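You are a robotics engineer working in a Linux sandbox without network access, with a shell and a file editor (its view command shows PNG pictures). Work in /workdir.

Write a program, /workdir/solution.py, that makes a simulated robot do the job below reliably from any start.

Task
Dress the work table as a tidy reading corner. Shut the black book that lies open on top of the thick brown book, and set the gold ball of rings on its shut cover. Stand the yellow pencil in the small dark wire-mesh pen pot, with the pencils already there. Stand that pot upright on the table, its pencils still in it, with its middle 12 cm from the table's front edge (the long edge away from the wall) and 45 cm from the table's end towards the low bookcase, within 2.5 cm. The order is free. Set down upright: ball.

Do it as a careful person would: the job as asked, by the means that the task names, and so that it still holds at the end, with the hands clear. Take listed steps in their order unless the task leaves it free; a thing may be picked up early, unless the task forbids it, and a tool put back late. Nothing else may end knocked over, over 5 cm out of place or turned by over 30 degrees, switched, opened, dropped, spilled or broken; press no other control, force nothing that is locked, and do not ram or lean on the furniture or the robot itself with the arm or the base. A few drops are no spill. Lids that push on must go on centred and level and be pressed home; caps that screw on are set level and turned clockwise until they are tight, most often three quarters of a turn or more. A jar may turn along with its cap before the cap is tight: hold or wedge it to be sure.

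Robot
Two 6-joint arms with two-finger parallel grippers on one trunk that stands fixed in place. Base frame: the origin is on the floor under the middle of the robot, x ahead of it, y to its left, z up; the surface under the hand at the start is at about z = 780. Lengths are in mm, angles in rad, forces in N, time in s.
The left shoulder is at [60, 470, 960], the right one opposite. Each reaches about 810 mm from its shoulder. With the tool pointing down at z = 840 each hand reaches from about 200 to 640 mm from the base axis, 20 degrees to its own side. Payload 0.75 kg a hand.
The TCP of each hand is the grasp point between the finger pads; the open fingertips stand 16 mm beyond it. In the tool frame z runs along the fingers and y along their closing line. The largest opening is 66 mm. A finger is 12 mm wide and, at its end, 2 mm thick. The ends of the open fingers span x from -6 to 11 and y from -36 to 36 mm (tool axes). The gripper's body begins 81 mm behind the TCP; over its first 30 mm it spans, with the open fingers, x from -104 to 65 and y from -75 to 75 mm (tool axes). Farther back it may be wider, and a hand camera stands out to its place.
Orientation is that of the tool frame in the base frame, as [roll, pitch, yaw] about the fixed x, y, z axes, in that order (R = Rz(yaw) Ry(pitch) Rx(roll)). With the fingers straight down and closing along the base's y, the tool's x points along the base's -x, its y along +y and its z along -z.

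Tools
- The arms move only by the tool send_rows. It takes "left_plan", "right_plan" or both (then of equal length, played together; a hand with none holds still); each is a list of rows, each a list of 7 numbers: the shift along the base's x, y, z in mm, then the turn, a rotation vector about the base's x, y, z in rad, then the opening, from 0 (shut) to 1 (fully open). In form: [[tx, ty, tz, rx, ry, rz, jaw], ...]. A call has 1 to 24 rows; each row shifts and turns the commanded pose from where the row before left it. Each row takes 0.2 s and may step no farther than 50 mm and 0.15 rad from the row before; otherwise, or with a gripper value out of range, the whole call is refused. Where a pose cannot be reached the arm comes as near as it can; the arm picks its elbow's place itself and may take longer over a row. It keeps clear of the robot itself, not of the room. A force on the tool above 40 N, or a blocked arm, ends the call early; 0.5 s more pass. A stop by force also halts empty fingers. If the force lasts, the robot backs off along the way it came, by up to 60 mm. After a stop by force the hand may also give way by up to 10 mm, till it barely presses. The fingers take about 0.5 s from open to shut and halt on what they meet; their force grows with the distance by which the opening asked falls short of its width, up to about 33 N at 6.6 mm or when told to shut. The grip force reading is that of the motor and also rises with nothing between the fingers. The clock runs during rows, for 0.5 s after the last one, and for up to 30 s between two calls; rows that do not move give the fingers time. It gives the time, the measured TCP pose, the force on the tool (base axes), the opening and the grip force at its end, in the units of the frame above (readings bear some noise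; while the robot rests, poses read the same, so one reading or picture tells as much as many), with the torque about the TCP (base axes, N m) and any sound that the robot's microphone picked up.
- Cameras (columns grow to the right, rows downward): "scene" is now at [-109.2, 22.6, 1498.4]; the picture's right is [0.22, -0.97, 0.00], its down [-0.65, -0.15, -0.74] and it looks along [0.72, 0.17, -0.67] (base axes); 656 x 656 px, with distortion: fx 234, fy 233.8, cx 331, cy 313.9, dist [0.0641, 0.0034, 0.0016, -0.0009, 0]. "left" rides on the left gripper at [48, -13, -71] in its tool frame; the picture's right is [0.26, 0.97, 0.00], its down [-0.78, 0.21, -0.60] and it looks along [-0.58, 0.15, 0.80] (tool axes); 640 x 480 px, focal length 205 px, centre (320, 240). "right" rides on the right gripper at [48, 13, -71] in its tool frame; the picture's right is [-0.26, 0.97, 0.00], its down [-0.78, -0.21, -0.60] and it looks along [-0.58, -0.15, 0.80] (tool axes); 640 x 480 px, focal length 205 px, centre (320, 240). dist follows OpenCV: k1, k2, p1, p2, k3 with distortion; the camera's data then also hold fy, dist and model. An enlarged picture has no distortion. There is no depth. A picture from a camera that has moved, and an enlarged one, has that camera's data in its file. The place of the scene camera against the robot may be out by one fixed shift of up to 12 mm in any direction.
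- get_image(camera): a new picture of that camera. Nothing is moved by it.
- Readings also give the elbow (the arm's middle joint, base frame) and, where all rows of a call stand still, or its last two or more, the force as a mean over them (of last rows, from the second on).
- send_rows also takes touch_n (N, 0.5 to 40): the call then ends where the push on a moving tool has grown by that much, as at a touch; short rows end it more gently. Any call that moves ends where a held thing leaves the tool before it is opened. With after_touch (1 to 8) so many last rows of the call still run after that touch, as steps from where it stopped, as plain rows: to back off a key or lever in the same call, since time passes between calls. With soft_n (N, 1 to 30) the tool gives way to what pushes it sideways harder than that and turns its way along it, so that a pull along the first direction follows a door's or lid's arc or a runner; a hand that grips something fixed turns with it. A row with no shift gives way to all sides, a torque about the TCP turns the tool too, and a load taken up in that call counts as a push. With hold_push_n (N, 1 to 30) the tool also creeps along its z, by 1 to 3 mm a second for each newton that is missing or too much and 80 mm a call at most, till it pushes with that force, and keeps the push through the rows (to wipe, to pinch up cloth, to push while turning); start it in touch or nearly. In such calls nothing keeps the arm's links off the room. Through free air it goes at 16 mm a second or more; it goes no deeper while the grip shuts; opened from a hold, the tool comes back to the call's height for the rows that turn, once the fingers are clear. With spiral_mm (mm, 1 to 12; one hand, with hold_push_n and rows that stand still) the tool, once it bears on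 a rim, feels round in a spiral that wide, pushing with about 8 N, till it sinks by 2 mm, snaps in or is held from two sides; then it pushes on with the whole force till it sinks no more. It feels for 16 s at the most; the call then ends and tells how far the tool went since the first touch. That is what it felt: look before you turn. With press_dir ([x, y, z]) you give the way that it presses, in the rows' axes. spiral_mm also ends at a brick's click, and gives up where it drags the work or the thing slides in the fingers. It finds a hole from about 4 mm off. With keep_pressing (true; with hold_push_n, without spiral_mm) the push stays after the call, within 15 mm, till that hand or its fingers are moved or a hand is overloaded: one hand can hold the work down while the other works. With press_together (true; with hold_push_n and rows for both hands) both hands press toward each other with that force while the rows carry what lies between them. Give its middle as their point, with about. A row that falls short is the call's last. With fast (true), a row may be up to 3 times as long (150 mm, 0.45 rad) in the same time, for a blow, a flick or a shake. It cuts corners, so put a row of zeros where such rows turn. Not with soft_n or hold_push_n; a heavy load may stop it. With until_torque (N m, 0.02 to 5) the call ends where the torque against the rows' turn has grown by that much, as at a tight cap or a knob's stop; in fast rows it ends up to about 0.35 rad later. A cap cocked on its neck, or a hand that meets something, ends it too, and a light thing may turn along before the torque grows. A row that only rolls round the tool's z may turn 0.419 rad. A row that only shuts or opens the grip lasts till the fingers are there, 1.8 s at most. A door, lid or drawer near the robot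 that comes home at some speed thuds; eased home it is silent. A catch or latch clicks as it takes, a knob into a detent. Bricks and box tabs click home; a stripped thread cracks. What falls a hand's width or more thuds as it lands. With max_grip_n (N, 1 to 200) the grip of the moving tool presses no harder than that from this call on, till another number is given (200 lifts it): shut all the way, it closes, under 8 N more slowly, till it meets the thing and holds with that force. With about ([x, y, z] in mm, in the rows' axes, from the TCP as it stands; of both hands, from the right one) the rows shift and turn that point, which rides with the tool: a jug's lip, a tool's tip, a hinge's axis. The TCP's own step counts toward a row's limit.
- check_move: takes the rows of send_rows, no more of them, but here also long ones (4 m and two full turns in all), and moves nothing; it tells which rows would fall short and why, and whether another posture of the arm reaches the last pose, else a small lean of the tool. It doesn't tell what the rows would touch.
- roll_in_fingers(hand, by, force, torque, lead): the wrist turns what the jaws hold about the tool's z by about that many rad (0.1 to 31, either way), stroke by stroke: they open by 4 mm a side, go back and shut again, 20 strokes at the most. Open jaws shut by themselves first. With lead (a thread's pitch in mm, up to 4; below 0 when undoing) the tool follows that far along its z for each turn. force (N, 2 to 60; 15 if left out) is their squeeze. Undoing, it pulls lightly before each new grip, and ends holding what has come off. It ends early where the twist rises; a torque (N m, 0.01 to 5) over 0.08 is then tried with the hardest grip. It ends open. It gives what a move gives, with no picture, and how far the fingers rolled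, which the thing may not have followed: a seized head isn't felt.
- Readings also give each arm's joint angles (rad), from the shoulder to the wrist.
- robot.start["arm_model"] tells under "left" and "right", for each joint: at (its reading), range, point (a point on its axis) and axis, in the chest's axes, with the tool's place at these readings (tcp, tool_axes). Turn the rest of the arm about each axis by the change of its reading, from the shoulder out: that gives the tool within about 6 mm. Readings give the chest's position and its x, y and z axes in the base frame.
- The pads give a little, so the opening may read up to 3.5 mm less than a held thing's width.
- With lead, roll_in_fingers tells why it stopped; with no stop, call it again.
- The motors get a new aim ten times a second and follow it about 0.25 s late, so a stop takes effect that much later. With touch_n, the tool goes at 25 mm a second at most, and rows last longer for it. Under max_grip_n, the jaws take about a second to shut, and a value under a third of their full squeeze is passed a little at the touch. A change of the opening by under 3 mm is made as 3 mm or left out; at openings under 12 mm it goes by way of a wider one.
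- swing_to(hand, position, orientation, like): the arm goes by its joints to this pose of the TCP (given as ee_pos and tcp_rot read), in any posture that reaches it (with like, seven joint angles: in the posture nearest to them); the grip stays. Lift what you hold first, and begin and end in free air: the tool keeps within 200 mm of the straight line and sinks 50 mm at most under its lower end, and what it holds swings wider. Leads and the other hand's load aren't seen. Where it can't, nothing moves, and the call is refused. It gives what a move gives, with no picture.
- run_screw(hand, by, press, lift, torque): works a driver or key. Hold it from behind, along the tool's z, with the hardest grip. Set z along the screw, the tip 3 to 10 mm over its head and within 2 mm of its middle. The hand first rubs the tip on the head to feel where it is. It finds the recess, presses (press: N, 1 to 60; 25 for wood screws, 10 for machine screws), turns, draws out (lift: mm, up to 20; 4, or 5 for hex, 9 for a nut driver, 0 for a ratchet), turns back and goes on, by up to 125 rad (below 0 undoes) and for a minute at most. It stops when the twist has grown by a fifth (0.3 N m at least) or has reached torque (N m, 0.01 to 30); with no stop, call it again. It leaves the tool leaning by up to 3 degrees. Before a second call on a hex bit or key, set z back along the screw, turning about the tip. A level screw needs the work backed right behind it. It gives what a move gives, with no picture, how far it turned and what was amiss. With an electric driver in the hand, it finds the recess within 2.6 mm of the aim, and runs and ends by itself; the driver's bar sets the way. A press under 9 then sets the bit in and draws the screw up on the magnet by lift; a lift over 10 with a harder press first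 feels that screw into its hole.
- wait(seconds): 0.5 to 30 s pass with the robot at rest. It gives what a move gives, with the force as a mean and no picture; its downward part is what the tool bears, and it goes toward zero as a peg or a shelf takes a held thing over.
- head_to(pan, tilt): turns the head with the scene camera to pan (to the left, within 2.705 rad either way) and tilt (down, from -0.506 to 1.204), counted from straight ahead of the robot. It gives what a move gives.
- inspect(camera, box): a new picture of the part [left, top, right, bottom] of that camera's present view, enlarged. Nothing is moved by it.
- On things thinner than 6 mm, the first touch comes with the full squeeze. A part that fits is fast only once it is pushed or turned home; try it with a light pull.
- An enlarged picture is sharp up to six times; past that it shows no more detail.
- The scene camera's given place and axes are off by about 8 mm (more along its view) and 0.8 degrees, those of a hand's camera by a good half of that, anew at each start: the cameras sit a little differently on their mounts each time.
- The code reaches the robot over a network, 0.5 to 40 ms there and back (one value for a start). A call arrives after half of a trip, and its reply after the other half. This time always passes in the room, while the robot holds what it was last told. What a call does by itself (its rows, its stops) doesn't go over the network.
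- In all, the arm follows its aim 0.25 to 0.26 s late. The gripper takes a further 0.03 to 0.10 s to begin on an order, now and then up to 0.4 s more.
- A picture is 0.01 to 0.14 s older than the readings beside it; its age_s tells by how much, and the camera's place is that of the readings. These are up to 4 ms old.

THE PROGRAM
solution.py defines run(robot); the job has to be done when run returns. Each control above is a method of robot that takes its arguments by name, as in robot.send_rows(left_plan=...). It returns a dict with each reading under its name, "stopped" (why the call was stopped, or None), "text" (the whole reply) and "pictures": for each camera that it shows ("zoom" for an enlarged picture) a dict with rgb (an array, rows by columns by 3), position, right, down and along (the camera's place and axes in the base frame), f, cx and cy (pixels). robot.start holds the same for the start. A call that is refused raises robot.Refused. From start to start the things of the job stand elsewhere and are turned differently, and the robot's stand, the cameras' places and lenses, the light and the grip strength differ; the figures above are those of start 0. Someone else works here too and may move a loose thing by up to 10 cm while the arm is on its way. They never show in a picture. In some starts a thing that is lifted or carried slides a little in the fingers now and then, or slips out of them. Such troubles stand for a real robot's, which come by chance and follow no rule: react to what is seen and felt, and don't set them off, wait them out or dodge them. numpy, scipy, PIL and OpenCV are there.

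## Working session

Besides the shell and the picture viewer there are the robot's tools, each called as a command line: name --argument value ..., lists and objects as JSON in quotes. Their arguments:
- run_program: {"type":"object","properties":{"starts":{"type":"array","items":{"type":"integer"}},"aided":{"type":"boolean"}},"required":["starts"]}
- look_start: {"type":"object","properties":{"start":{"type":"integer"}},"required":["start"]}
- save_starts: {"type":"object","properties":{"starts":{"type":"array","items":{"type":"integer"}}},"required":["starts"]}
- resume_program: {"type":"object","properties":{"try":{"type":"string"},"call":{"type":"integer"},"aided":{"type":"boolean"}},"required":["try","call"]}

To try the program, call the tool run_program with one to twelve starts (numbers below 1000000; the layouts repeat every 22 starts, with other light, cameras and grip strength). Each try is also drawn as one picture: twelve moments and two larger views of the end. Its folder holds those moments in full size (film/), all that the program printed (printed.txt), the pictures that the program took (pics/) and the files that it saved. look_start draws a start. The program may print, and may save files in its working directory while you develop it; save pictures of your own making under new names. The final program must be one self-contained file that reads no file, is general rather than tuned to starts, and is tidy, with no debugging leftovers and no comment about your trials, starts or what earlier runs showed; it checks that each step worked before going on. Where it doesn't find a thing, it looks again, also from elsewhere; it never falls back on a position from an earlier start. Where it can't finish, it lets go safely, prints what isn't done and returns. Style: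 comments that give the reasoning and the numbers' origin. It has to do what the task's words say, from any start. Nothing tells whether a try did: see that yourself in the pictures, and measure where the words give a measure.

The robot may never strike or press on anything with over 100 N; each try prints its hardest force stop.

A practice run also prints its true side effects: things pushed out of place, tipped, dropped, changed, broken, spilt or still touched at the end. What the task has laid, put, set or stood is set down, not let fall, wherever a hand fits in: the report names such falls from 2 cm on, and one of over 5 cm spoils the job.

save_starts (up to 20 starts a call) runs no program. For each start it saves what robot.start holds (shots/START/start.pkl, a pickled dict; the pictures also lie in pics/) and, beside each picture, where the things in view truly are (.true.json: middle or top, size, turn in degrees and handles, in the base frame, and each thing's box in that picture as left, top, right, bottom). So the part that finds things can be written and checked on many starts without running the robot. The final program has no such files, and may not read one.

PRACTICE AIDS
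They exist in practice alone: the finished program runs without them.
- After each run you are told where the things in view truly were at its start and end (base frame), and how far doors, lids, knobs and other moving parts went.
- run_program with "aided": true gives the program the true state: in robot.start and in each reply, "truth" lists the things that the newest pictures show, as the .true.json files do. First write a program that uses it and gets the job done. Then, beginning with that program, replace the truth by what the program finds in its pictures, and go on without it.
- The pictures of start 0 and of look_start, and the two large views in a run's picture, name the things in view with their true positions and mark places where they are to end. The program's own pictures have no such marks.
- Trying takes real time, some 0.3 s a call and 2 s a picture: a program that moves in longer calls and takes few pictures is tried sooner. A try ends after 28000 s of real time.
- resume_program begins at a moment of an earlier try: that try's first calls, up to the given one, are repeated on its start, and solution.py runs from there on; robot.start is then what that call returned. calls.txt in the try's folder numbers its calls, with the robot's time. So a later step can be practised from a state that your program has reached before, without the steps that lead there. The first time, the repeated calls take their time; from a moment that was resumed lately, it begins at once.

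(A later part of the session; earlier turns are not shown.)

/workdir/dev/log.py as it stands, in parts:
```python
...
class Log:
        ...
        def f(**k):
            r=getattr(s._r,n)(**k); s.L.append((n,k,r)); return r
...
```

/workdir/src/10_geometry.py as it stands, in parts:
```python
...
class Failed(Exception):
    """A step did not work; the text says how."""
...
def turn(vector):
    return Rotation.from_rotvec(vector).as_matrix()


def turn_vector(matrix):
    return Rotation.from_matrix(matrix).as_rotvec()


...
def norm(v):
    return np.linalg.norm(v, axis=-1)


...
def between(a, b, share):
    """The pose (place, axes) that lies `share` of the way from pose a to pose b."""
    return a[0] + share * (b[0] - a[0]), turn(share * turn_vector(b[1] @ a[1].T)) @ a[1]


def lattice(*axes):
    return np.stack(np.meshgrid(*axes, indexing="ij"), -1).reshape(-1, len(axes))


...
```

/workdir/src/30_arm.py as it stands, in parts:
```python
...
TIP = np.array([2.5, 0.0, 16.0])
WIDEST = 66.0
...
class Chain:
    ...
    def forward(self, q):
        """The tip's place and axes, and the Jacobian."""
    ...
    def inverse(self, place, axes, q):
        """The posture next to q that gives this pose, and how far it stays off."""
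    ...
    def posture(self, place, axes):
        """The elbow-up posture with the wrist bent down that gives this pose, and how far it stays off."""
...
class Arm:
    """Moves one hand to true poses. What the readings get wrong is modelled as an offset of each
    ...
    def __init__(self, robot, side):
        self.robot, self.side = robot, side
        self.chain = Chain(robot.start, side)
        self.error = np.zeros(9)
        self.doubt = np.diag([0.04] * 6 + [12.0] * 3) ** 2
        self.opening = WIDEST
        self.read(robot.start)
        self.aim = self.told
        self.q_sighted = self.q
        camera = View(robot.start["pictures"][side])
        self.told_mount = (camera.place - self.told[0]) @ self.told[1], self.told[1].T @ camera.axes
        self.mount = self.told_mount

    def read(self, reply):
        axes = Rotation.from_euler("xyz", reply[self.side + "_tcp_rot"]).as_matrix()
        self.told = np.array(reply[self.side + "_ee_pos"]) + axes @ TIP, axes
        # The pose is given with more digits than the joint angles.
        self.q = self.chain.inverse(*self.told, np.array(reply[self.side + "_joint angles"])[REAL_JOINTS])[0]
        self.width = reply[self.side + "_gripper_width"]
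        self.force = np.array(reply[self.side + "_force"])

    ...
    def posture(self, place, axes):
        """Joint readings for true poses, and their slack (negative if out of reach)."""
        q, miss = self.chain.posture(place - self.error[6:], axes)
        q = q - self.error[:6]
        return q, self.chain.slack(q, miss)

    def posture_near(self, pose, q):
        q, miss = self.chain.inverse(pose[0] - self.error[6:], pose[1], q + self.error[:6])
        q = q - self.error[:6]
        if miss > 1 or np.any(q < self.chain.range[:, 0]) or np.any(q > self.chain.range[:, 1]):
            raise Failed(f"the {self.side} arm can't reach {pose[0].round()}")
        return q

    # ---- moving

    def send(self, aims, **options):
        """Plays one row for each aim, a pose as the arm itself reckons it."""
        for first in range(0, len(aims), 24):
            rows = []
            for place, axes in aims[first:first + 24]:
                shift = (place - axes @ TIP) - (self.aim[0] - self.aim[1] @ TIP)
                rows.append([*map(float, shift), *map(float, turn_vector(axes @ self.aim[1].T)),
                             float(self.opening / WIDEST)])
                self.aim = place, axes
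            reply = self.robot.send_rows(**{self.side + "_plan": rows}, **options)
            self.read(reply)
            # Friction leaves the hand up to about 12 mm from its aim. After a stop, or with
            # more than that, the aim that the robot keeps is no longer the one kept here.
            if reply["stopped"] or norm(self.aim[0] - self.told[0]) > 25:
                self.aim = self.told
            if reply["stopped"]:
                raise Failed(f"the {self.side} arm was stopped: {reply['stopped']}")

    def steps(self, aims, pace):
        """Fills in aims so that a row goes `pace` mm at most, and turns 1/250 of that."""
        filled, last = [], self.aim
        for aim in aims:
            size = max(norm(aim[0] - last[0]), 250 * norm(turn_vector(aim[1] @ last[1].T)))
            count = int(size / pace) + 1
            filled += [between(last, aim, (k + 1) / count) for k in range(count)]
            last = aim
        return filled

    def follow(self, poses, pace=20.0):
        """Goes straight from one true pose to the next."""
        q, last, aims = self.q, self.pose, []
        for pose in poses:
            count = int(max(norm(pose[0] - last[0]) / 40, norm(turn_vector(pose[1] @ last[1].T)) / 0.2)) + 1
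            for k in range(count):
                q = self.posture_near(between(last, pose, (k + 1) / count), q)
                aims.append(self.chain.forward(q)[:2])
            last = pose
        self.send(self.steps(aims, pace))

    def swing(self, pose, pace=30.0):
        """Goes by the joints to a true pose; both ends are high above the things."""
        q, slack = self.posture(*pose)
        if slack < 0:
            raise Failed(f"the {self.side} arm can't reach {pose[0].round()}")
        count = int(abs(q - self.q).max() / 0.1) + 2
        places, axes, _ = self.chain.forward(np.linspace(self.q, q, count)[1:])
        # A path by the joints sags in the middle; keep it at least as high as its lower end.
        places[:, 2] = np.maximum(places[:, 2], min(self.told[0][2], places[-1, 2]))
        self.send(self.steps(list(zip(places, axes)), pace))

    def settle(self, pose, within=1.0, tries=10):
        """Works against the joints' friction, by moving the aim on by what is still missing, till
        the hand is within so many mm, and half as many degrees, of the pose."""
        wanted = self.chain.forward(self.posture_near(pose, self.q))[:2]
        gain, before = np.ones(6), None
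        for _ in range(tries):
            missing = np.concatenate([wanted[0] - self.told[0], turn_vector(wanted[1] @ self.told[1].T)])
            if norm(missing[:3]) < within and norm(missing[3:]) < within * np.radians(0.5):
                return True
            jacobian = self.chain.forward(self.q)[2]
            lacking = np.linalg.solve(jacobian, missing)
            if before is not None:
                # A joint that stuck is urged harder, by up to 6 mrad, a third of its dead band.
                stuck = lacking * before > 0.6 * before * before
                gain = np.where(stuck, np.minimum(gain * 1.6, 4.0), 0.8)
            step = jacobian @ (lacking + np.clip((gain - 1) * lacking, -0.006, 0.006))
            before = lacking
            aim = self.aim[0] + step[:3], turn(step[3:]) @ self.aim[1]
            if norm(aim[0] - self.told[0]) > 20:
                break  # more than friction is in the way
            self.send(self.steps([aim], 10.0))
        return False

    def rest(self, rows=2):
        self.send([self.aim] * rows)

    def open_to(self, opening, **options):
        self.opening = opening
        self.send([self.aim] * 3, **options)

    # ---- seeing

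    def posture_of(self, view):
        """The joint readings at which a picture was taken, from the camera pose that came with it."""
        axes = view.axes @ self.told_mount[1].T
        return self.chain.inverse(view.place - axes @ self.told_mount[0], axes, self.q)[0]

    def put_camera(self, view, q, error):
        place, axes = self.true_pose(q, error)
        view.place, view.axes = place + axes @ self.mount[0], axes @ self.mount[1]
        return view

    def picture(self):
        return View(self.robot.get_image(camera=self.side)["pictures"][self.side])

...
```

View /workdir/start0/pics/000_scene.png

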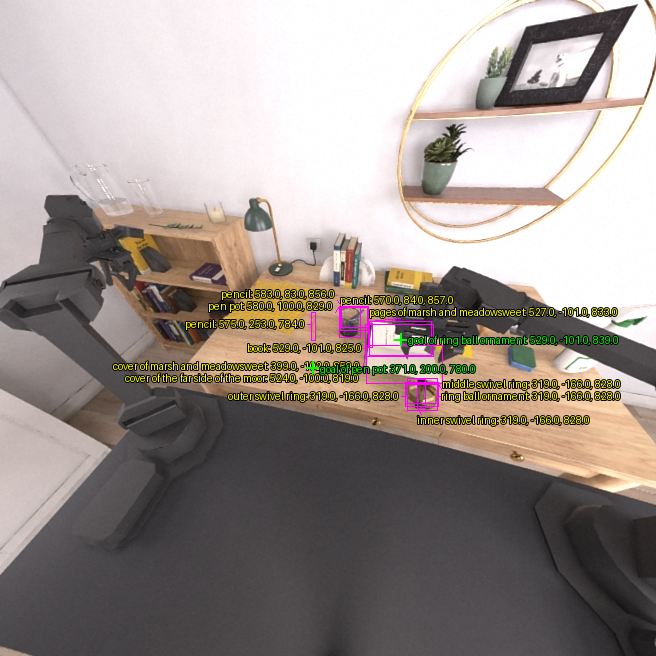

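```bash
cd /workdir; ls runs/007_start19/pics runs/007_start19; cat runs/007_start19/printed.txt | head -40; cat dev/base.py; python -c "
import pickle
L=pickle.load(open('runs/007_start19/log.pkl','rb'))
for t in L[0][2]['truth']: print(t)
print(L[0][2]['arm_model']['left'])
"
```

```text
runs/007_start19:
calls.txt
film
film.png
log.pkl
pics
printed.txt
solution.py

runs/007_start19/pics:
000_left.json
000_left.png
000_right.json
000_right.png
000_scene.json
000_scene.png
006_scene.json
006_scene.png
007_zoom.json
007_zoom.png
008_zoom.json
008_zoom.png
009_zoom.json
009_zoom.png
011_zoom.json
011_zoom.png
013_zoom.json
013_zoom.png
016_left.json
016_left.png
020_left.json
020_left.png
024_zoom.json
024_zoom.png
026_zoom.json
026_zoom.png
028_right.json
028_right.png
032_right.json
032_right.png
048_left.json
048_left.png
063_left.json
063_left.png
078_left.json
078_left.png
093_left.json
093_left.png
105_left.json
105_left.png
113_left.json
113_left.png
122_left.json
122_left.png
128_zoom.json
128_zoom.png
130_zoom.json
130_zoom.png
left mount [-5.1  2.   1.3] [0.5 0.  0.2]
[ 0.3  1.5 -1.6 -2.6  0.3 -2.3] [14.7 12.9 18.1] 412
[ 1.6  2.7 -1.1 -2.6 -0.5 -0.6] [ 9.1 18.3 20.1] 379
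right mount [-4.7  0.4  4.7] [-0.6  0.1 -0. ]
[-3.5 -1.2  0.4  5.8 -1.2  3.1] [-5.   0.7 -6.9] 359
[-3.3  0.4 -1.2  4.5 -0.8  3.2] [-11.8   5.1  -1.6] 375
level [ 7.7 13.7  5. ] [-1.1  0.6  0. ]
[350, 250, 1000] after follow [-3.5  4.5  2.1] settle False 10 [0.7 0.1 0.8] sight 365 [-0.4  1.4 -4.6] [-0.8  0.3  0.5]
[350, 250, 870] after follow [-0.7  1.1  6.9] settle False 10 [-1.   1.2 -1.3] sight 382 [ 5.  -3.5 -1.8] [ 0.1 -0.1  0.3]
[350, 250, 820] after follow [-1.6  0.4  7.2] settle False 10 [ 0.9 -0.5  1.7] sight 348 [ 1.1 -0.5  0.2] [-0.  -0.2  0.1]
[350, 250, 805] after follow [-0.4  0.1  7.6] settle False 10 [-1.8  0.6  0.2] sight 374 [ 0.4 -0.  -0.2] [ 0. -0.  0.]
[350, 200, 900] after follow [-1.5  1.6  2.2] settle True 7 [-0.9  0.3 -0.3] sight 382 [ 2.5 -2.3  5.8] [-0.4 -0.  -0.6]
[350, 200, 950] after follow [-0.   2.3 -4.2] settle True 4 [-0.1  0.8 -0.1] sight 375 [ -5.9   8.  -14. ] [-0.2  1.2  0.4]
[450, 200, 950] after follow [-4.6  1.  -0.2] settle False 5 [-1.1 -0.6 -3. ] sight 362 [ 4.4 -3.1  5.9] [-0.4 -1.  -0.1]
import numpy as np, cv2, pickle, time
from scipy.spatial.transform import Rotation as Rot
def rv(v): return Rot.from_rotvec(v).as_matrix()
def logm(R): return Rot.from_matrix(R).as_rotvec()
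def pose(r,h): return np.array(r[h+'_ee_pos']), Rot.from_euler('xyz',r[h+'_tcp_rot']).as_matrix()
DOWN=np.diag([-1.,1,-1])
class Kin:
    def __init__(s,st,h):
        m=st['arm_model'][h]; k=[0,1,3,4,5,6]; c=np.array(st['chest position'])
        s.at=np.array(m['at'])[k]; s.rng=np.array(m['range'])[k]; s.pt=np.array(m['point'])[k]+c
        s.ax=np.array(m['axis'])[k]; s.ax/=np.linalg.norm(s.ax,axis=1)[:,None]
        s.P=np.array(m['tcp'])+c; s.R=Rot.from_matrix(np.array(m['tool_axes']).T).as_matrix()
    def fk(s,q):
        R=np.eye(3); t=np.zeros(3); A=[];B=[]
        for i in range(6):
            A.append(R@s.ax[i]); B.append(R@s.pt[i]+t)
            Q=rv(s.ax[i]*(q[i]-s.at[i])); t=t+R@(s.pt[i]-Q@s.pt[i]); R=R@Q
        P=R@s.P+t; A=np.array(A); B=np.array(B)
        return P,R@s.R,np.vstack([np.cross(A,P-B).T,A.T])
    def ik(s,P,R,q):
        q=q.copy(); W=np.array([1,1,1,200,200,200.])
        for i in range(60):
            p,r,J=s.fk(q); e=np.r_[P-p,logm(R@r.T)]*W
            if np.abs(e).max()<1e-3: break
            J=J*W[:,None]; d=np.linalg.solve(J.T@J+4*np.eye(6),J.T@e); q+=d*min(1,.4/np.abs(d).max())
        return q
def joints(r,h): return np.array(r[h+'_joint angles'])[[0,1,3,4,5,6]]
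def proj(p,X):
    d=np.array(X)-p['position']; z=d@p['along']; x=d@p['right']/z; y=d@p['down']/z
    if 'dist' in p:
        k=p['dist']; r2=x*x+y*y; s=1+k[0]*r2+k[1]*r2*r2; x=x*s;y=y*s
    return p['f']*x+p['cx'],p['f']*y+p['cy']
class Log:
    def __init__(s,robot): s._r=robot; s.start=robot.start; s.Refused=robot.Refused; s.L=[('start',{},robot.start)]
    def __getattr__(s,n):
        def f(**k):
            r=getattr(s._r,n)(**k); s.L.append((n,k,r)); return r
        return f
    def save(s): pickle.dump(s.L,open('log.pkl','wb'))
class Hand:
    def __init__(s,robot,h):
        s.r=robot; s.h=h; s.P,s.R=pose(robot.start,h); s.jaw=1.; s.rec=[]
    def go(s,P,R=None,jaw=None,step=30,hold=0,**k):
        R=s.R if R is None else R; s.jaw=s.jaw if jaw is None else jaw
        dv=logm(R@s.R.T); dp=np.array(P)-s.P
        n=int(max(np.linalg.norm(dp)/step,np.linalg.norm(dv)/0.12))+1
        rows=[list(dp/n)+list(dv/n)+[s.jaw]]*n+[[0]*6+[s.jaw]]*hold
        for i in range(0,len(rows),24): r=s.r.send_rows(**{s.h+'_plan':rows[i:i+24]},**k)
        s.P=np.array(P,float); s.R=R
        s.rec.append((s.P,s.R,{a:b for a,b in r.items() if a.startswith(s.h) or a in('stopped','time')}))
        return r
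{'name': 'pencil', 'centre': [605.0, 223.0, 784.0], 'size': [172.0, 8.0, 8.0], 'yaw': 22.0, 'tilt': 0, 'foot_top_z': [780.0, 788.0]}
{'name': 'pen pot', 'centre': [580.0, 100.0, 829.0], 'size': [80.0, 80.0, 98.0], 'yaw': -90.0, 'tilt': 0, 'foot_top_z': [780.0, 878.0]}
{'name': 'cover of marsh and meadowsweet', 'centre': [397.0, -100.0, 834.0], 'handles': [[329.0, -100.0, 828.0]], 'moves': 'turns', 'axis': [0.0, -1.0, 0.0], 'pivot': [465.0, -100.0, 839.0], 'now': 185.0, 'shut_open': [0.0, 185.0]}
{'name': 'ring ball ornament', 'centre': [355.0, -290.0, 813.0], 'size': [90.0, 63.0, 97.0], 'yaw': -54.0, 'tilt': 78, 'foot_top_z': [772.0, 854.0]}
{'name': 'book', 'centre': [530.0, -101.0, 825.0], 'size': [221.0, 144.0, 9.0], 'yaw': -90.0, 'tilt': 0, 'foot_top_z': [820.0, 829.0]}
{'name': 'work table top', 'top': [666.0, -50.0, 780.0], 'size': [1384.0, 816.0], 'yaw': -90.0}
{'name': 'inner swivel ring', 'centre': [355.0, -290.0, 813.0], 'moves': 'turns', 'axis': [0.03, -0.91, -0.42], 'pivot': [355.0, -290.0, 813.0], 'now': -2.6, 'shut_open': [0.0, 360.0]}
{'name': 'outer swivel ring', 'centre': [355.0, -290.0, 813.0], 'moves': 'turns', 'axis': [0.03, -0.91, -0.42], 'pivot': [355.0, -290.0, 813.0], 'now': -24.5, 'shut_open': [0.0, 360.0]}
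{'name': 'middle swivel ring', 'centre': [355.0, -290.0, 813.0], 'moves': 'turns', 'axis': [0.03, -0.91, -0.42], 'pivot': [355.0, -290.0, 813.0], 'now': -56.2, 'shut_open': [0.0, 360.0]}
{'name': 'pages of marsh and meadowsweet', 'centre': [528.0, -101.0, 833.0], 'handles': [[597.0, -101.0, 833.0]], 'moves': 'turns', 'axis': [0.0, -1.0, 0.0], 'pivot': [458.0, -100.0, 829.0], 'now': -0.0, 'shut_open': [0.0, 180.0]}
{'name': 'cover of the far side of the moor', 'centre': [524.0, -100.0, 819.0], 'handles': [[598.0, -100.0, 819.0]], 'moves': 'turns', 'axis': [0.0, -1.0, 0.0], 'pivot': [450.0, -100.0, 820.0], 'now': -0.0, 'shut_open': [0.0, 185.0]}
{'name': 'pencil', 'centre': [570.0, 84.0, 857.0], 'size': [172.0, 8.0, 8.0], 'yaw': -91.0, 'tilt': 56, 'foot_top_z': [783.0, 930.0]}
{'name': 'pencil', 'centre': [583.0, 83.0, 856.0], 'size': [172.0, 8.0, 8.0], 'yaw': -99.0, 'tilt': 57, 'foot_top_z': [783.0, 929.0]}
{'at': [-0.74107, 0.04224, 0.0, 1.52105, -0.00209, 1.61897, -0.74072], 'range': [[-3.05433, 3.05433], [-1.81514, 1.22173], [0.0, 0.0], [0.03491, 3.10669], [-3.05433, 3.05433], [-1.8326, 2.19911], [-3.05433, 3.05433]], 'point': [[60.0, 470.0, -48.0], [60.0, 470.0, 0.0], [60.0, 470.0, 0.0], [113.2, 518.7, 297.2], [260.8, 653.7, 298.7], [334.6, 721.2, 299.5], [331.3, 718.5, 194.8]], 'axis': [[0.0, 0.0, -1.0], [-0.675, 0.7378, 0.0], [0.0, 0.0, 0.0], [-0.675, 0.7378, 0.0], [-0.7378, -0.675, -0.0075], [-0.675, 0.7378, 0.0021], [0.0314, 0.0258, 0.9992]], 'slides': [False, False, False, False, False, False, False], 'tcp': [328.4, 716.0, 99.9], 'tool_axes': [[-0.9995, -0.0007, 0.0306], [-0.0015, 0.9997, -0.0258], [-0.0306, -0.0258, -0.9992]]}
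```

```bash
cd /workdir; cat > dev/lib.py <<'EOF'
import glob,pickle,time,sys
for _f in sorted(glob.glob('/workdir/src/*.py')): exec(compile(open(_f).read(),_f,'exec'))
np.set_printoptions(precision=1,suppress=True,linewidth=190)
def load(d): return pickle.load(open(f'/workdir/runs/{d}/log.pkl','rb'))
def show(im,name='a'): cv2.imwrite(f'/workdir/pics/{name}.png',np.ascontiguousarray(im[...,::-1]) if im.ndim==3 else im)
EOF
cat > dev/set1.py <<'EOF'
exec(open('/workdir/dev/lib.py').read())
for d in ('007_start19',):
    L=load(d); st=L[0][2]
    class R: start=st
    a=Arm(R,'left'); aim=a.aim; qa=a.q
    for i,(n,k,r) in enumerate(L):
        if n=='send_rows' and 'left_plan' in k:
            tcp=aim[0]-aim[1]@TIP; ax=aim[1]
            for row in k['left_plan']: tcp=tcp+row[:3]; ax=turn(row[3:6])@ax
            aim=tcp+ax@TIP,ax; q0=a.q; a.read(r); qp=qa; qa=a.chain.inverse(*aim,a.q)[0]
            if 34<i<125: print(i,len(k['left_plan']),'dcmd',(qa-qp)*1000,'dq',(a.q-q0)*1000,'lag',(qa-a.q)*1000,'t',r['time'])
EOF
python dev/set1.py
```

```text
35 1 dcmd [ 5.6 -2.3  4.3 -5.4  0.3  4.1] dq [ 3.   0.4 -0.6 -4.5  1.1  4.8] lag [ -7.7   2.4   7.4  14.  -12.1 -16. ] t 45.1
36 1 dcmd [ 1.1 -4.   8.6  1.5 -0.6 -1.3] dq [ 4.  -0.1  7.1 -2.6 -0.9  2.4] lag [-10.6  -1.4   8.9  18.1 -11.8 -19.6] t 46.1
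37 1 dcmd [-2.1 -6.2 -3.5  5.9  0.2 -5.1] dq [ 0.1  0.7 -0.8  5.6  3.6 -8.7] lag [-12.9  -8.4   6.1  18.4 -15.2 -16.1] t 46.8
38 1 dcmd [-3.5 -9.6 -4.7 -0.7 -3.   3.7] dq [-0.7 -0.9 -4.1 -0.6  2.6  2.5] lag [-15.7 -17.1   5.4  18.2 -20.8 -14.9] t 47.6
39 1 dcmd [-4.1 -8.7  0.3 -0.2 -8.   1.6] dq [ -3.8  -2.   -1.4   0.2 -11.8   7.8] lag [-16.  -23.7   7.1  17.8 -17.  -21.2] t 48.3
40 1 dcmd [ 1.3 -0.7  2.1 -0.9  4.8 -4.5] dq [ 0.   0.8 -1.7 -0.9  3.   0.3] lag [-14.8 -25.2  10.9  17.8 -15.1 -26. ] t 49.1
41 1 dcmd [ 2.  -2.1  6.9  0.2  2.6 -7.7] dq [  0.6  -4.    3.9  -0.4  -0.1 -11.3] lag [-13.4 -23.4  13.9  18.4 -12.5 -22.3] t 49.8
42 2 dcmd [-0.  0. -0.  0.  0. -0.] dq [-0.7 -0.1  0.2  1.4  1.6 -2.8] lag [-12.7 -23.2  13.8  17.  -14.1 -19.5] t 50.8
44 8 dcmd [  24.5  202.7  203.6  -31.3 -372.5   30.7] dq [  18.6  166.1  209.3  -30.5 -359.3   29.6] lag [ -6.8  13.3   8.1  16.2 -27.3 -18.4] t 53.8
45 1 dcmd [ -6.8  13.9   7.5  16.9 -27.  -19.4] dq [ -0.9  13.8  10.2  11.9 -32.6  -9.8] lag [-12.6  13.4   5.4  21.1 -21.7 -28. ] t 54.5
46 1 dcmd [-9.4 -0.3 -1.8  3.3  4.4 -6.8] dq [-7.   0.6  1.5 -0.7 -2.7 -4.7] lag [-15.   12.5   2.1  25.1 -14.6 -30.2] t 55.3
47 1 dcmd [ 0.9 -1.5 -4.5  6.1 10.3 -2.8] dq [-2.7  0.5 -1.  11.1  9.8 -9.5] lag [-11.4  10.5  -1.4  20.1 -14.1 -23.5] t 56.0
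48 1 dcmd [ 4.8 -3.4 -5.3 -4.9 -1.6  4.4] dq [-0.1 -0.4  0.6 -0.9  0.5  1.4] lag [ -6.5   7.5  -7.3  16.1 -16.1 -20.6] t 56.8
49 1 dcmd [ 7.8 -3.8 -9.2 -6.8 -3.2  5.1] dq [ 7.6  0.1 -5.4 -9.5 -3.8  5.6] lag [ -6.3   3.6 -11.   18.7 -15.5 -21.1] t 57.5
50 1 dcmd [-2.9 -5.3  1.8  3.4  1.2 -1.1] dq [ 0.7  0.4 -1.7 -0.   1.3  0.7] lag [ -9.9  -2.   -7.5  22.1 -15.6 -23. ] t 58.3
51 1 dcmd [-5.6 -6.8  5.1  5.5  0.2 -2.8] dq [-0.6 -0.7  0.6 -0.8 -0.7  1.8] lag [-14.8  -8.2  -3.   28.4 -14.7 -27.6] t 59.0
52 1 dcmd [-7.8 -0.8  6.8 10.3  1.6 -8.2] dq [-11.2   0.3  -0.9  16.1   1.  -11.8] lag [-11.4  -9.2   4.7  22.5 -14.2 -23.9] t 59.8
53 1 dcmd [ 5.9 -1.8 10.2 -9.1 -0.1  6.3] dq [ 3.9 -0.3  6.9 -9.9  0.4 11.1] lag [ -9.4 -10.8   8.1  23.3 -14.6 -28.8] t 60.5
54 1 dcmd [ 2.8 -2.  -2.2 -0.9 -0.6 -2.8] dq [ 2.4  0.1  1.  -0.9 -0.4 -0.1] lag [ -9.  -12.9   4.9  23.3 -14.8 -31.5] t 61.2
55 2 dcmd [ 0. -0.  0. -0. -0.  0.] dq [ 0.3 -0.4  0.6  0.  -0.2  0.3] lag [ -9.3 -12.5   4.3  23.3 -14.6 -31.8] t 62.2
57 4 dcmd [  10.6   94.1   64.6  -21.1 -140.9   22.8] dq [  11.3   62.6   68.3  -16.2 -134.    18.4] lag [-10.1  19.1   0.6  18.4 -21.4 -27.4] t 64.4
58 1 dcmd [-10.   19.6  -0.2  19.2 -20.6 -28.4] dq [ -2.4  20.5   0.5   8.1 -20.5 -19. ] lag [-17.6  18.1  -0.1  29.5 -21.6 -36.8] t 65.2
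59 1 dcmd [-12.1  -1.   -0.1   8.5  -0.5  -6.9] dq [-13.9   2.4  -0.2   7.6  -0.3  -7.9] lag [-15.9  14.8  -0.   30.5 -21.8 -35.8] t 65.9
60 1 dcmd [ 4.9 -4.9  0.5  2.4 -0.9 -0.6] dq [-1.1  0.7 -0.5  3.8  0.1 -3.6] lag [ -9.8   9.2   1.   29.  -22.8 -32.7] t 66.7
61 1 dcmd [ 9.3 -9.1  1.7 -0.8 -1.8  2.4] dq [ 8.2 -0.5  1.3  1.3 -4.3  1.2] lag [ -8.7   0.6   1.4  26.9 -20.3 -31.6] t 67.4
62 1 dcmd [-0.7 -9.9 -0.4 -3.1  2.7  2.6] dq [ 0.5 -0.6  0.9 -2.8 -1.2  2.4] lag [-10.   -8.7   0.1  26.6 -16.4 -31.4] t 68.2
63 1 dcmd [-1.8 -9.2 -1.9  0.2  6.1 -0.2] dq [ 0.2  0.3 -0.9  0.5  4.2  0.9] lag [-11.9 -18.2  -0.9  26.3 -14.5 -32.5] t 68.9
64 1 dcmd [-3.2 -9.3 -0.7  0.1  0.4 -1.9] dq [ 0.7 -7.2  0.9 -2.5  1.2  2.4] lag [-15.9 -20.2  -2.6  28.9 -15.2 -36.8] t 69.7
65 1 dcmd [-7.5  3.  -1.9  2.3 -0.3 -7.9] dq [-7.  -0.4 -0.8  0.1  1.3 -6.1] lag [-16.3 -16.9  -3.8  31.1 -16.8 -38.6] t 70.4
66 1 dcmd [ 3.8  4.9 -0.3  2.8 -2.5  1.9] dq [-0.1  0.4 -1.5  2.7  2.  -1.9] lag [-12.4 -12.5  -2.5  31.2 -21.2 -34.9] t 71.2
67 1 dcmd [ 6.2  7.   0.9 -0.4 -8.1  5.1] dq [ 3.6 -0.7  0.4  1.5 -4.6  0.6] lag [ -9.8  -4.8  -2.   29.4 -24.8 -30.3] t 71.9
68 2 dcmd [-0.  0.  0.  0. -0. -0.] dq [ 0.6 -0.8  0.8 -0.7 -2.2  1. ] lag [-10.3  -4.   -2.9  30.1 -22.5 -31.3] t 72.8
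70 2 dcmd [ 11.4  41.8  15.7 -29.6 -20.3  31.3] dq [ 10.5  20.6   7.5 -20.9 -17.4  26.2] lag [ -9.5  17.2   5.4  21.4 -25.5 -26.2] t 74.7
71 1 dcmd [ -9.5  17.8   4.6  22.7 -24.8 -27.7] dq [ -0.8  19.6   4.4   9.5 -25.6  -9.8] lag [-18.1  15.4   5.7  34.6 -24.6 -44.1] t 75.4
72 1 dcmd [-13.8  -1.6   0.4   9.9   0.9 -22.8] dq [-17.6   0.7   5.7  17.7  -7.1 -31.1] lag [-14.3  13.2   0.4  26.8 -16.6 -35.8] t 76.2
73 1 dcmd [ 7.2 -4.2 -3.4 -5.   8.9 12.3] dq [ 3.3  0.1  0.2 -4.2  0.7  7.3] lag [-10.4   8.9  -3.3  26.   -8.4 -30.8] t 76.9
74 1 dcmd [ 7.3 -6.6 -6.1 -1.6 12.4  6.4] dq [ 6.2  0.2 -0.4 -0.7 13.5  7.9] lag [ -9.3   2.   -9.   25.1  -9.5 -32.3] t 77.7
75 1 dcmd [-0.4 -8.8 -9.3 -0.2 -6.  -0.8] dq [ 1.8 -0.4 -7.3 -3.4  0.4  6.3] lag [-11.5  -6.4 -10.9  28.3 -15.9 -39.4] t 78.4
76 1 dcmd [-3.1 -8.5  2.1  3.1 -9.4 -9.6] dq [ -4.5  -0.8  -1.8   7.5  -1.5 -20.8] lag [-10.  -14.1  -7.   23.9 -23.8 -28.2] t 79.1
77 1 dcmd [  1.9  -8.    6.   -4.2 -12.3  11.3] dq [  2.1  -2.9  -2.2  -5.8 -16.8  15.7] lag [-10.2 -19.1   1.3  25.5 -19.3 -32.7] t 79.9
78 1 dcmd [ 0.  -0.  12.9  0.2  9.4 -0.9] dq [ 0.7 -1.4  9.9 -4.   1.8  5.6] lag [-10.8 -17.8   4.3  29.7 -11.7 -39.1] t 80.6
79 1 dcmd [-0.5  2.6 -2.5  5.9 12.2 -8.8] dq [ -0.2  -0.7   1.6   9.1   9.8 -15.3] lag [-11.1 -14.5   0.2  26.5  -9.3 -32.5] t 81.4
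80 1 dcmd [-0.1  5.6 -5.8 -3.5 -0.7  6.6] dq [-0.  -0.6  0.5  0.   0.1 -1.1] lag [-11.2  -8.3  -6.1  23.  -10.1 -24.9] t 82.1
81 2 dcmd [ 0.  0. -0. -0.  0.  0.] dq [-0.4  0.1 -0.7 -0.   0.6 -0.3] lag [-10.8  -8.5  -5.4  23.1 -10.7 -24.5] t 83.1
83 15 dcmd [  92.   284.3 -744.2    7.4  981.2 -587. ] dq [  83.4  262.6 -735.4   25.6  965.6 -596.8] lag [ -2.2  13.3 -14.2   4.9   5.  -14.8] t 87.5
84 1 dcmd [ -2.1  13.5 -14.8   4.8   5.5 -14.6] dq [  1.9  14.7 -14.9  -2.6   7.7 -11.9] lag [ -6.2  12.1 -14.1  12.2   2.8 -17.5] t 88.2
85 1 dcmd [-6.5 -1.1  0.7 11.9 -2.2 -2.3] dq [-3.   1.2 -2.2 11.7  2.4 -8.2] lag [ -9.7   9.7 -11.2  12.4  -1.7 -11.6] t 89.0
86 1 dcmd [-0.9 -3.5  3.7 -3.4 -6.5  4.1] dq [-1.2 -0.9  1.   0.3 -2.  -2.8] lag [-9.4  7.1 -8.4  8.7 -6.2 -4.6] t 89.7
87 1 dcmd [ 0.1 -3.8  4.  -6.  -6.5 10.4] dq [-0.4  0.1 -0.8 -5.3 -8.2  9. ] lag [-8.9  3.3 -3.6  8.  -4.5 -3.3] t 90.5
88 1 dcmd [ 0.6 -6.   8.7  0.5  4.2 -0.7] dq [-0.4  1.5  9.1 -0.9 -4.5  0.7] lag [-7.9 -4.2 -4.   9.4  4.2 -4.7] t 91.2
89 1 dcmd [ 1.7 -9.  -5.6  2.2 12.7 -1.8] dq [ 0.1 -2.4  2.5 -0.  10.9  0.4] lag [ -6.3 -10.8 -12.1  11.6   6.   -6.9] t 92.0
90 1 dcmd [  2.4  -0.4 -11.7   3.5  -0.9  -4. ] dq [ 0.1  0.9 -9.   4.8  2.8 -0.4] lag [ -3.9 -12.  -14.8  10.2   2.3 -10.6] t 92.7
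91 2 dcmd [ 0.  0. -0.  0.  0.  0.] dq [-0.2  0.4 -2.8  0.9  1.3  0.1] lag [ -3.7 -12.4 -12.    9.4   1.  -10.7] t 93.7
93 23 dcmd [   86.9  -789.8  1210.4 -1725.4 -1655.8  1726.3] dq [   92.9  -793.5  1177.3 -1306.8 -1623.2  1313.3] lag [  -9.7   -8.7   21.  -409.2  -31.6  402.4] t 99.9
94 2 dcmd [ -10.1   -6.5   20.3 -575.5   -3.6  568.4] dq [  -1.    -4.3   18.  -407.6  -26.6  409.8] lag [ -18.8  -10.9   23.3 -577.1   -8.6  561. ] t 101.1
95 1 dcmd [-14.2  -3.3   2.2 -25.7  -3.8  18.4] dq [-23.7  -4.5   3.9 -58.4 -21.   39. ] lag [  -9.3   -9.7   21.7 -544.4    8.6  540.3] t 101.8
96 1 dcmd [  12.    -0.2   -0.6  103.8    8.3 -105.7] dq [ 11.2  -0.6   0.6  29.7  15.1 -30.1] lag [  -8.5   -9.2   20.4 -470.3    1.9  464.7] t 102.6
97 1 dcmd [  3.4   0.9  -1.9  24.7   0.1 -15.9] dq [  3.5  -0.7   0.8  19.1   2.3 -14.1] lag [  -8.6   -7.6   17.7 -464.7   -0.4  462.9] t 103.3
98 2 dcmd [ 0. -0. -0.  0. -0. -0.] dq [  0.6  -0.4   0.1  17.7  -1.2 -16.5] lag [  -9.2   -7.2   17.5 -482.4    0.8  479.4] t 104.3
100 8 dcmd [ -214.3   386.8  -767.   2177.9   716.6 -2336. ] dq [ -210.1   376.7  -750.   1667.9   739.2 -1825.7] lag [-13.5   3.    0.5  27.6 -21.8 -30.9] t 107.6
101 1 dcmd [-13.4   3.5   0.2  29.3 -21.2 -32.4] dq [-12.1   8.6 -10.   23.6  -1.4 -24. ] lag [-14.8  -2.1  10.8  33.3 -41.7 -39.3] t 108.3
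102 1 dcmd [ -1.2  -4.   16.4   4.8 -26.5  -7.3] dq [ -4.1  -0.1   3.9  11.5 -27.1 -12.6] lag [-11.8  -6.   23.3  26.7 -41.1 -34. ] t 109.0
103 1 dcmd [ 2.1 -7.1 12.5 -6.5  5.4  5. ] dq [-0.5  0.7 14.6 -6.7 -1.5  1.2] lag [ -9.2 -13.8  21.2  26.9 -34.1 -30.2] t 109.8
104 1 dcmd [  4.2 -12.2  -6.4  -1.   10.5   6.4] dq [ 0.6 -0.9  0.  -0.4  8.8  2. ] lag [ -5.6 -25.2  14.8  26.2 -32.4 -25.8] t 110.5
105 1 dcmd [  5.4 -10.4 -10.8  -0.3  -0.7   2. ] dq [ 4.6 -0.1 -6.7  1.  -0.3  2.7] lag [ -4.9 -35.6  10.8  24.9 -32.9 -26.5] t 111.3
106 2 dcmd [-0.  0. -0.  0.  0. -0.] dq [ 0.1 -0.2 -1.3  1.1  0.5 -2.5] lag [ -4.9 -35.4  12.   23.9 -33.4 -24. ] t 112.2
108 20 dcmd [-695.4 -579.9   91.5  -52.1  955.8   42.6] dq [-687.2 -583.2   72.9  -37.3  946.3   29.3] lag [-13.1 -32.1  30.5   9.1 -24.  -10.7] t 117.7
```

```bash
cd /workdir; python -c "
import cv2,numpy as np
ims=[cv2.imread(f'runs/007_start{s}/pics/'+sorted(f for f in __import__('os').listdir(f'runs/007_start{s}/pics') if f.endswith('zoom.png'))[k]) for s in (19,) for k in (-2,-1)]
cv2.imwrite('pics/a.png',np.hstack(ims))"
```

```text
(no output)
```

View /workdir/pics/a.png

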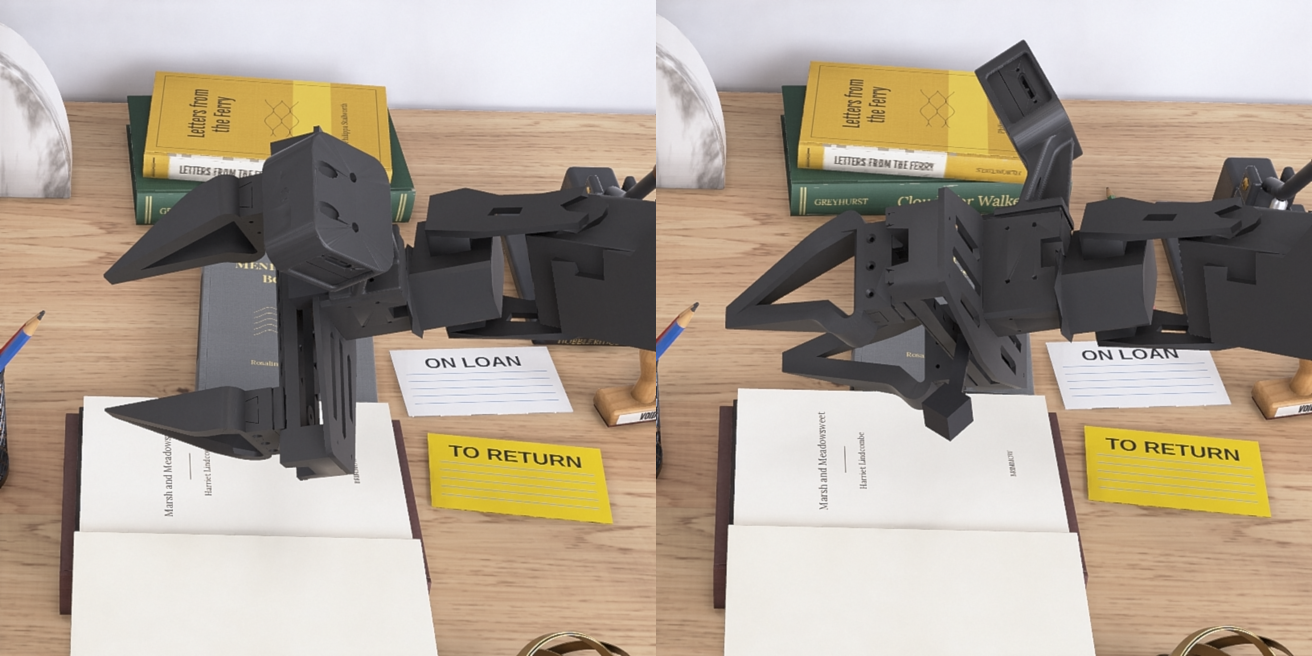

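```bash
cd /workdir; python - <<'EOF'
import re
s=open('src/30_arm.py').read()
a=s.index("    # ---- moving"); b=s.index("    # ---- seeing")
new='''    # ---- moving

    def send(self, aims, **options):
        """Plays a row from each aim, a pose as the arm itself reckons it, to the next."""
        rows = [[*map(float, (b[0] - b[1] @ TIP) - (a[0] - a[1] @ TIP)), *map(float, turn_vector(b[1] @ a[1].T)),
                 float(self.opening / WIDEST)] for a, b in zip(aims, aims[1:])]
        for first in range(0, len(rows), 24):
            reply = self.robot.send_rows(**{self.side + "_plan": rows[first:first + 24]}, **options)
            self.read(reply)
            if reply["stopped"]:
                self.lead = np.zeros(6)
                raise Failed(f"the {self.side} arm was stopped: {reply['stopped']}")

    def drive(self, postures, pace):
        """Goes through postures, `pace` mm and 1/250 of that in rad to a row at most. Friction
        keeps each joint behind its aim, so a joint that turns back has its aim sent across first."""
        last, aims = self.q, [self.chain.forward(self.q + self.lead)[:2]]
        for q in postures:
            self.lead = np.clip(self.lead + self.play * (q - last) / 0.003, -self.play / 2, self.play / 2)
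            start, aim, last = aims[-1], self.chain.forward(q + self.lead)[:2], q
            count = int(apart(start, aim) / pace) + 1
            aims += [between(start, aim, (k + 1) / count) for k in range(count)]
        self.send(aims)

    def follow(self, poses, pace=20.0):
        """Goes straight from one true pose to the next."""
        postures, last = [self.q], self.pose
        for pose in poses:
            count = int(apart(last, pose) / (0.9 * pace)) + 1
            for k in range(count):
                postures.append(self.posture_near(between(last, pose, (k + 1) / count), postures[-1]))
            last = pose
        self.drive(postures[1:], pace)

    def swing(self, pose, pace=30.0):
        """Goes by the joints to a true pose; both ends are high above the things."""
        q, slack = self.posture(*pose)
        if slack < 0:
            raise Failed(f"the {self.side} arm can't reach {pose[0].round()}")
        postures = np.linspace(self.q, q, int(abs(q - self.q).max() / 0.1) + 2)
        places, axes, _ = self.chain.forward(postures)
        # A path by the joints sags in the middle; keep it at least as high as its lower end.
        places[:, 2] = np.maximum(places[:, 2], places[[0, -1], 2].min())
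        self.drive(self.chain.inverse(places, axes, postures)[0][1:], pace)

    def settle(self, pose, within=1.0, tries=8):
        """Corrects till the tip is within so many mm, and the hand as many degrees, of a pose."""
        weights = np.array([1, 1, 1, 57, 57, 57.0])
        owed = np.zeros(3)
        for _ in range(tries):
            place, axes, jacobian = self.chain.forward(self.q + self.error[:6])
            missing = np.concatenate([pose[0] - place - self.error[6:], turn_vector(pose[1] @ axes.T)]) * weights
            if max(norm(missing[:3]), norm(missing[3:])) < within:
                return True
            if norm(owed) > 15:
                break  # more than friction is in the way
            jacobian = jacobian * weights[:, None]
            cost = np.full(6, 10.0)
            for _ in range(2):
                step = np.linalg.solve(jacobian.T @ jacobian + np.diag(cost ** 2), jacobian.T @ missing)
                # Small amounts are left to the joints that needn't turn back for them.
                cost = np.where((step * self.lead < 0) & (abs(step) < self.play / 4), 6000 * self.play, cost)
            before = self.q
            self.drive([before + step], 12.0)
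            short = before + step - self.q
            owed += jacobian[:3] @ short
            # A joint that stuck has not crossed its play yet.
            stuck = (short * step > 0.7 * step * step) & (abs(step) > 0.0015)
            self.lead -= stuck * np.sign(step) * self.play / 6
        return False

    def rest(self, rows=2, **options):
        self.send([self.told] * (rows + 1), **options)

    def open_to(self, opening, **options):
        self.opening = opening
        self.rest(3, **options)

    def feel_play(self):
        """Rocks all joints to and fro, in free air, to measure their play."""
        rock = np.array([1, -1, 1, 1, 1, 1]) * 0.07
        self.play, self.lead = np.zeros(6), np.zeros(6)
        self.drive([self.q + rock], 20.0)
        before = self.q
        self.drive([self.q - rock], 20.0)
        self.play = np.clip(abs(rock) - abs(self.q - before), 0.002, 0.05)
        self.lead = -np.sign(rock) * self.play / 2

'''
s=s[:a]+new+s[b:]
s=s.replace("        self.aim = self.told\n        self.q_sighted","        self.play, self.lead = np.zeros(6), np.zeros(6)\n        self.q_sighted")
open('src/30_arm.py','w').write(s)
g=open('src/10_geometry.py').read()
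g=g.replace('''def lattice(''','''def apart(a, b):
    """The distance between two poses; a rad counts as 250 mm."""
    return max(norm(b[0] - a[0]), 250 * norm(turn_vector(b[1] @ a[1].T)))


def lattice(''')
open('src/10_geometry.py','w').write(g)
EOF
python - <<'EOF'
import json,numpy as np
for s in range(22):
    T=json.load(open(f'/workdir/shots/{s}/pics/000_scene.true.json'))
    T=T if isinstance(T,list) else T.get('things',T)
    d={}
    for t in T: d.setdefault(t['name'],t)
    try:
        c=d['cover of marsh and meadowsweet']; b=d['ring ball ornament']; p=[t for t in T if t['name']=='pencil' and t['tilt']<20][0]
        print(s,'hinge',c['pivot'][:2],c['now'],'ball rel',(np.array(b['centre'])-c['pivot'])[:2],'yaw',b['yaw'],b['tilt'],'pencil',p['centre'],p['yaw'],'pot',d['pen pot']['centre'][:2])
    except Exception as e: print(s,e,list(d))
EOF
```

```text
0 hinge [465.0, -101.0] 163.7 ball rel [-146.  -65.] yaw -158.0 0 pencil [575.0, 253.0, 784.0] -160.0 pot [580.0, 100.0]
1 hinge [415.0, -151.0] 158.9 ball rel [-109.   42.] yaw -1.0 0 pencil [548.0, 180.0, 784.0] -90.0 pot [530.0, 50.0]
2 hinge [415.0, -201.0] 179.0 ball rel [-141.   -3.] yaw 98.0 69 pencil [538.0, 144.0, 784.0] -43.0 pot [530.0, 0.0]
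3 hinge [543.0, -148.0] 185.0 ball rel [-227.  -55.] yaw -52.0 0 pencil [565.0, 171.0, 784.0] 30.0 pot [530.0, 50.0]
4 hinge [415.0, -201.0] 165.9 ball rel [-152.  -78.] yaw 167.0 1 pencil [531.0, 127.0, 784.0] -146.0 pot [530.0, 0.0]
5 hinge [415.0, -101.0] 169.5 ball rel [-138. -136.] yaw 129.0 17 pencil [537.0, 259.0, 786.0] 55.0 pot [530.0, 100.0]
6 hinge [415.0, -101.0] 159.7 ball rel [-118.   -8.] yaw -168.0 0 pencil [539.0, 226.0, 784.0] -49.0 pot [530.0, 100.0]
7 hinge [415.0, -201.0] 162.1 ball rel [-127.  -98.] yaw 32.0 0 pencil [529.0, 148.0, 784.0] 177.0 pot [530.0, 0.0]
8 hinge [465.0, -151.0] 185.0 ball rel [-110. -157.] yaw -157.0 0 pencil [604.0, 176.0, 784.0] -3.0 pot [580.0, 50.0]
9 hinge [465.0, -101.0] 166.8 ball rel [-124. -136.] yaw 73.0 9 pencil [587.0, 212.0, 784.0] -36.0 pot [580.0, 100.0]
10 hinge [415.0, -151.0] 185.0 ball rel [-123. -181.] yaw -54.0 0 pencil [528.0, 190.0, 784.0] -160.0 pot [530.0, 50.0]
11 hinge [415.0, -201.0] 161.2 ball rel [-118.  -41.] yaw 111.0 0 pencil [548.0, 130.0, 784.0] -90.0 pot [530.0, 0.0]
12 hinge [414.0, -200.0] 185.0 ball rel [ -97. -194.] yaw -48.0 38 pencil [548.0, 130.0, 784.0] -90.0 pot [530.0, 0.0]
13 hinge [415.0, -151.0] 158.0 ball rel [-105.  -49.] yaw 10.0 0 pencil [553.0, 169.0, 784.0] -33.0 pot [530.0, 50.0]
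14 hinge [415.0, -151.0] 185.0 ball rel [ -89. -165.] yaw -26.0 0 pencil [546.0, 173.0, 784.0] -39.0 pot [530.0, 50.0]
15 hinge [415.0, -151.0] 163.2 ball rel [-135.  -95.] yaw 68.0 0 pencil [540.0, 188.0, 784.0] 180.0 pot [530.0, 50.0]
16 hinge [465.0, -151.0] 163.3 ball rel [-133.   59.] yaw -65.0 0 pencil [597.0, 190.0, 785.0] 71.0 pot [580.0, 50.0]
17 hinge [415.0, -101.0] 164.1 ball rel [-143.  -94.] yaw 15.0 0 pencil [541.0, 243.0, 784.0] -68.0 pot [530.0, 100.0]
18 hinge [415.0, -201.0] 161.3 ball rel [-121.  -25.] yaw 83.0 0 pencil [539.0, 138.0, 784.0] -173.0 pot [530.0, 0.0]
19 hinge [465.0, -100.0] 185.0 ball rel [-110. -190.] yaw -54.0 78 pencil [605.0, 223.0, 784.0] 22.0 pot [580.0, 100.0]
20 hinge [415.0, -152.0] 156.3 ball rel [-98. -54.] yaw 17.0 0 pencil [548.0, 180.0, 784.0] -90.0 pot [530.0, 50.0]
21 hinge [415.0, -151.0] 173.5 ball rel [-172. -131.] yaw 68.0 1 pencil [548.0, 180.0, 784.0] -90.0 pot [530.0, 50.0]
```

```bash
cd /workdir; python -c "
import cv2,numpy as np
ims=[cv2.imread(f'runs/007_start{s}/pics/016_left.png') for s in (19,2)]
cv2.imwrite('pics/a.png',np.hstack(ims))"
```

```text
[ WARN:0@0.017] global loadsave.cpp:275 findDecoder imread_('runs/007_start2/pics/016_left.png'): can't open/read file: check file path/integrity
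Traceback (most recent call last):
  File "<string>", line 4, in <module>
    cv2.imwrite('pics/a.png',np.hstack(ims))
                             ~~~~~~~~~^^^^^
ValueError: all the input arrays must have same number of dimensions, but the array at index 0 has 3 dimension(s) and the array at index 1 has 1 dimension(s)
```

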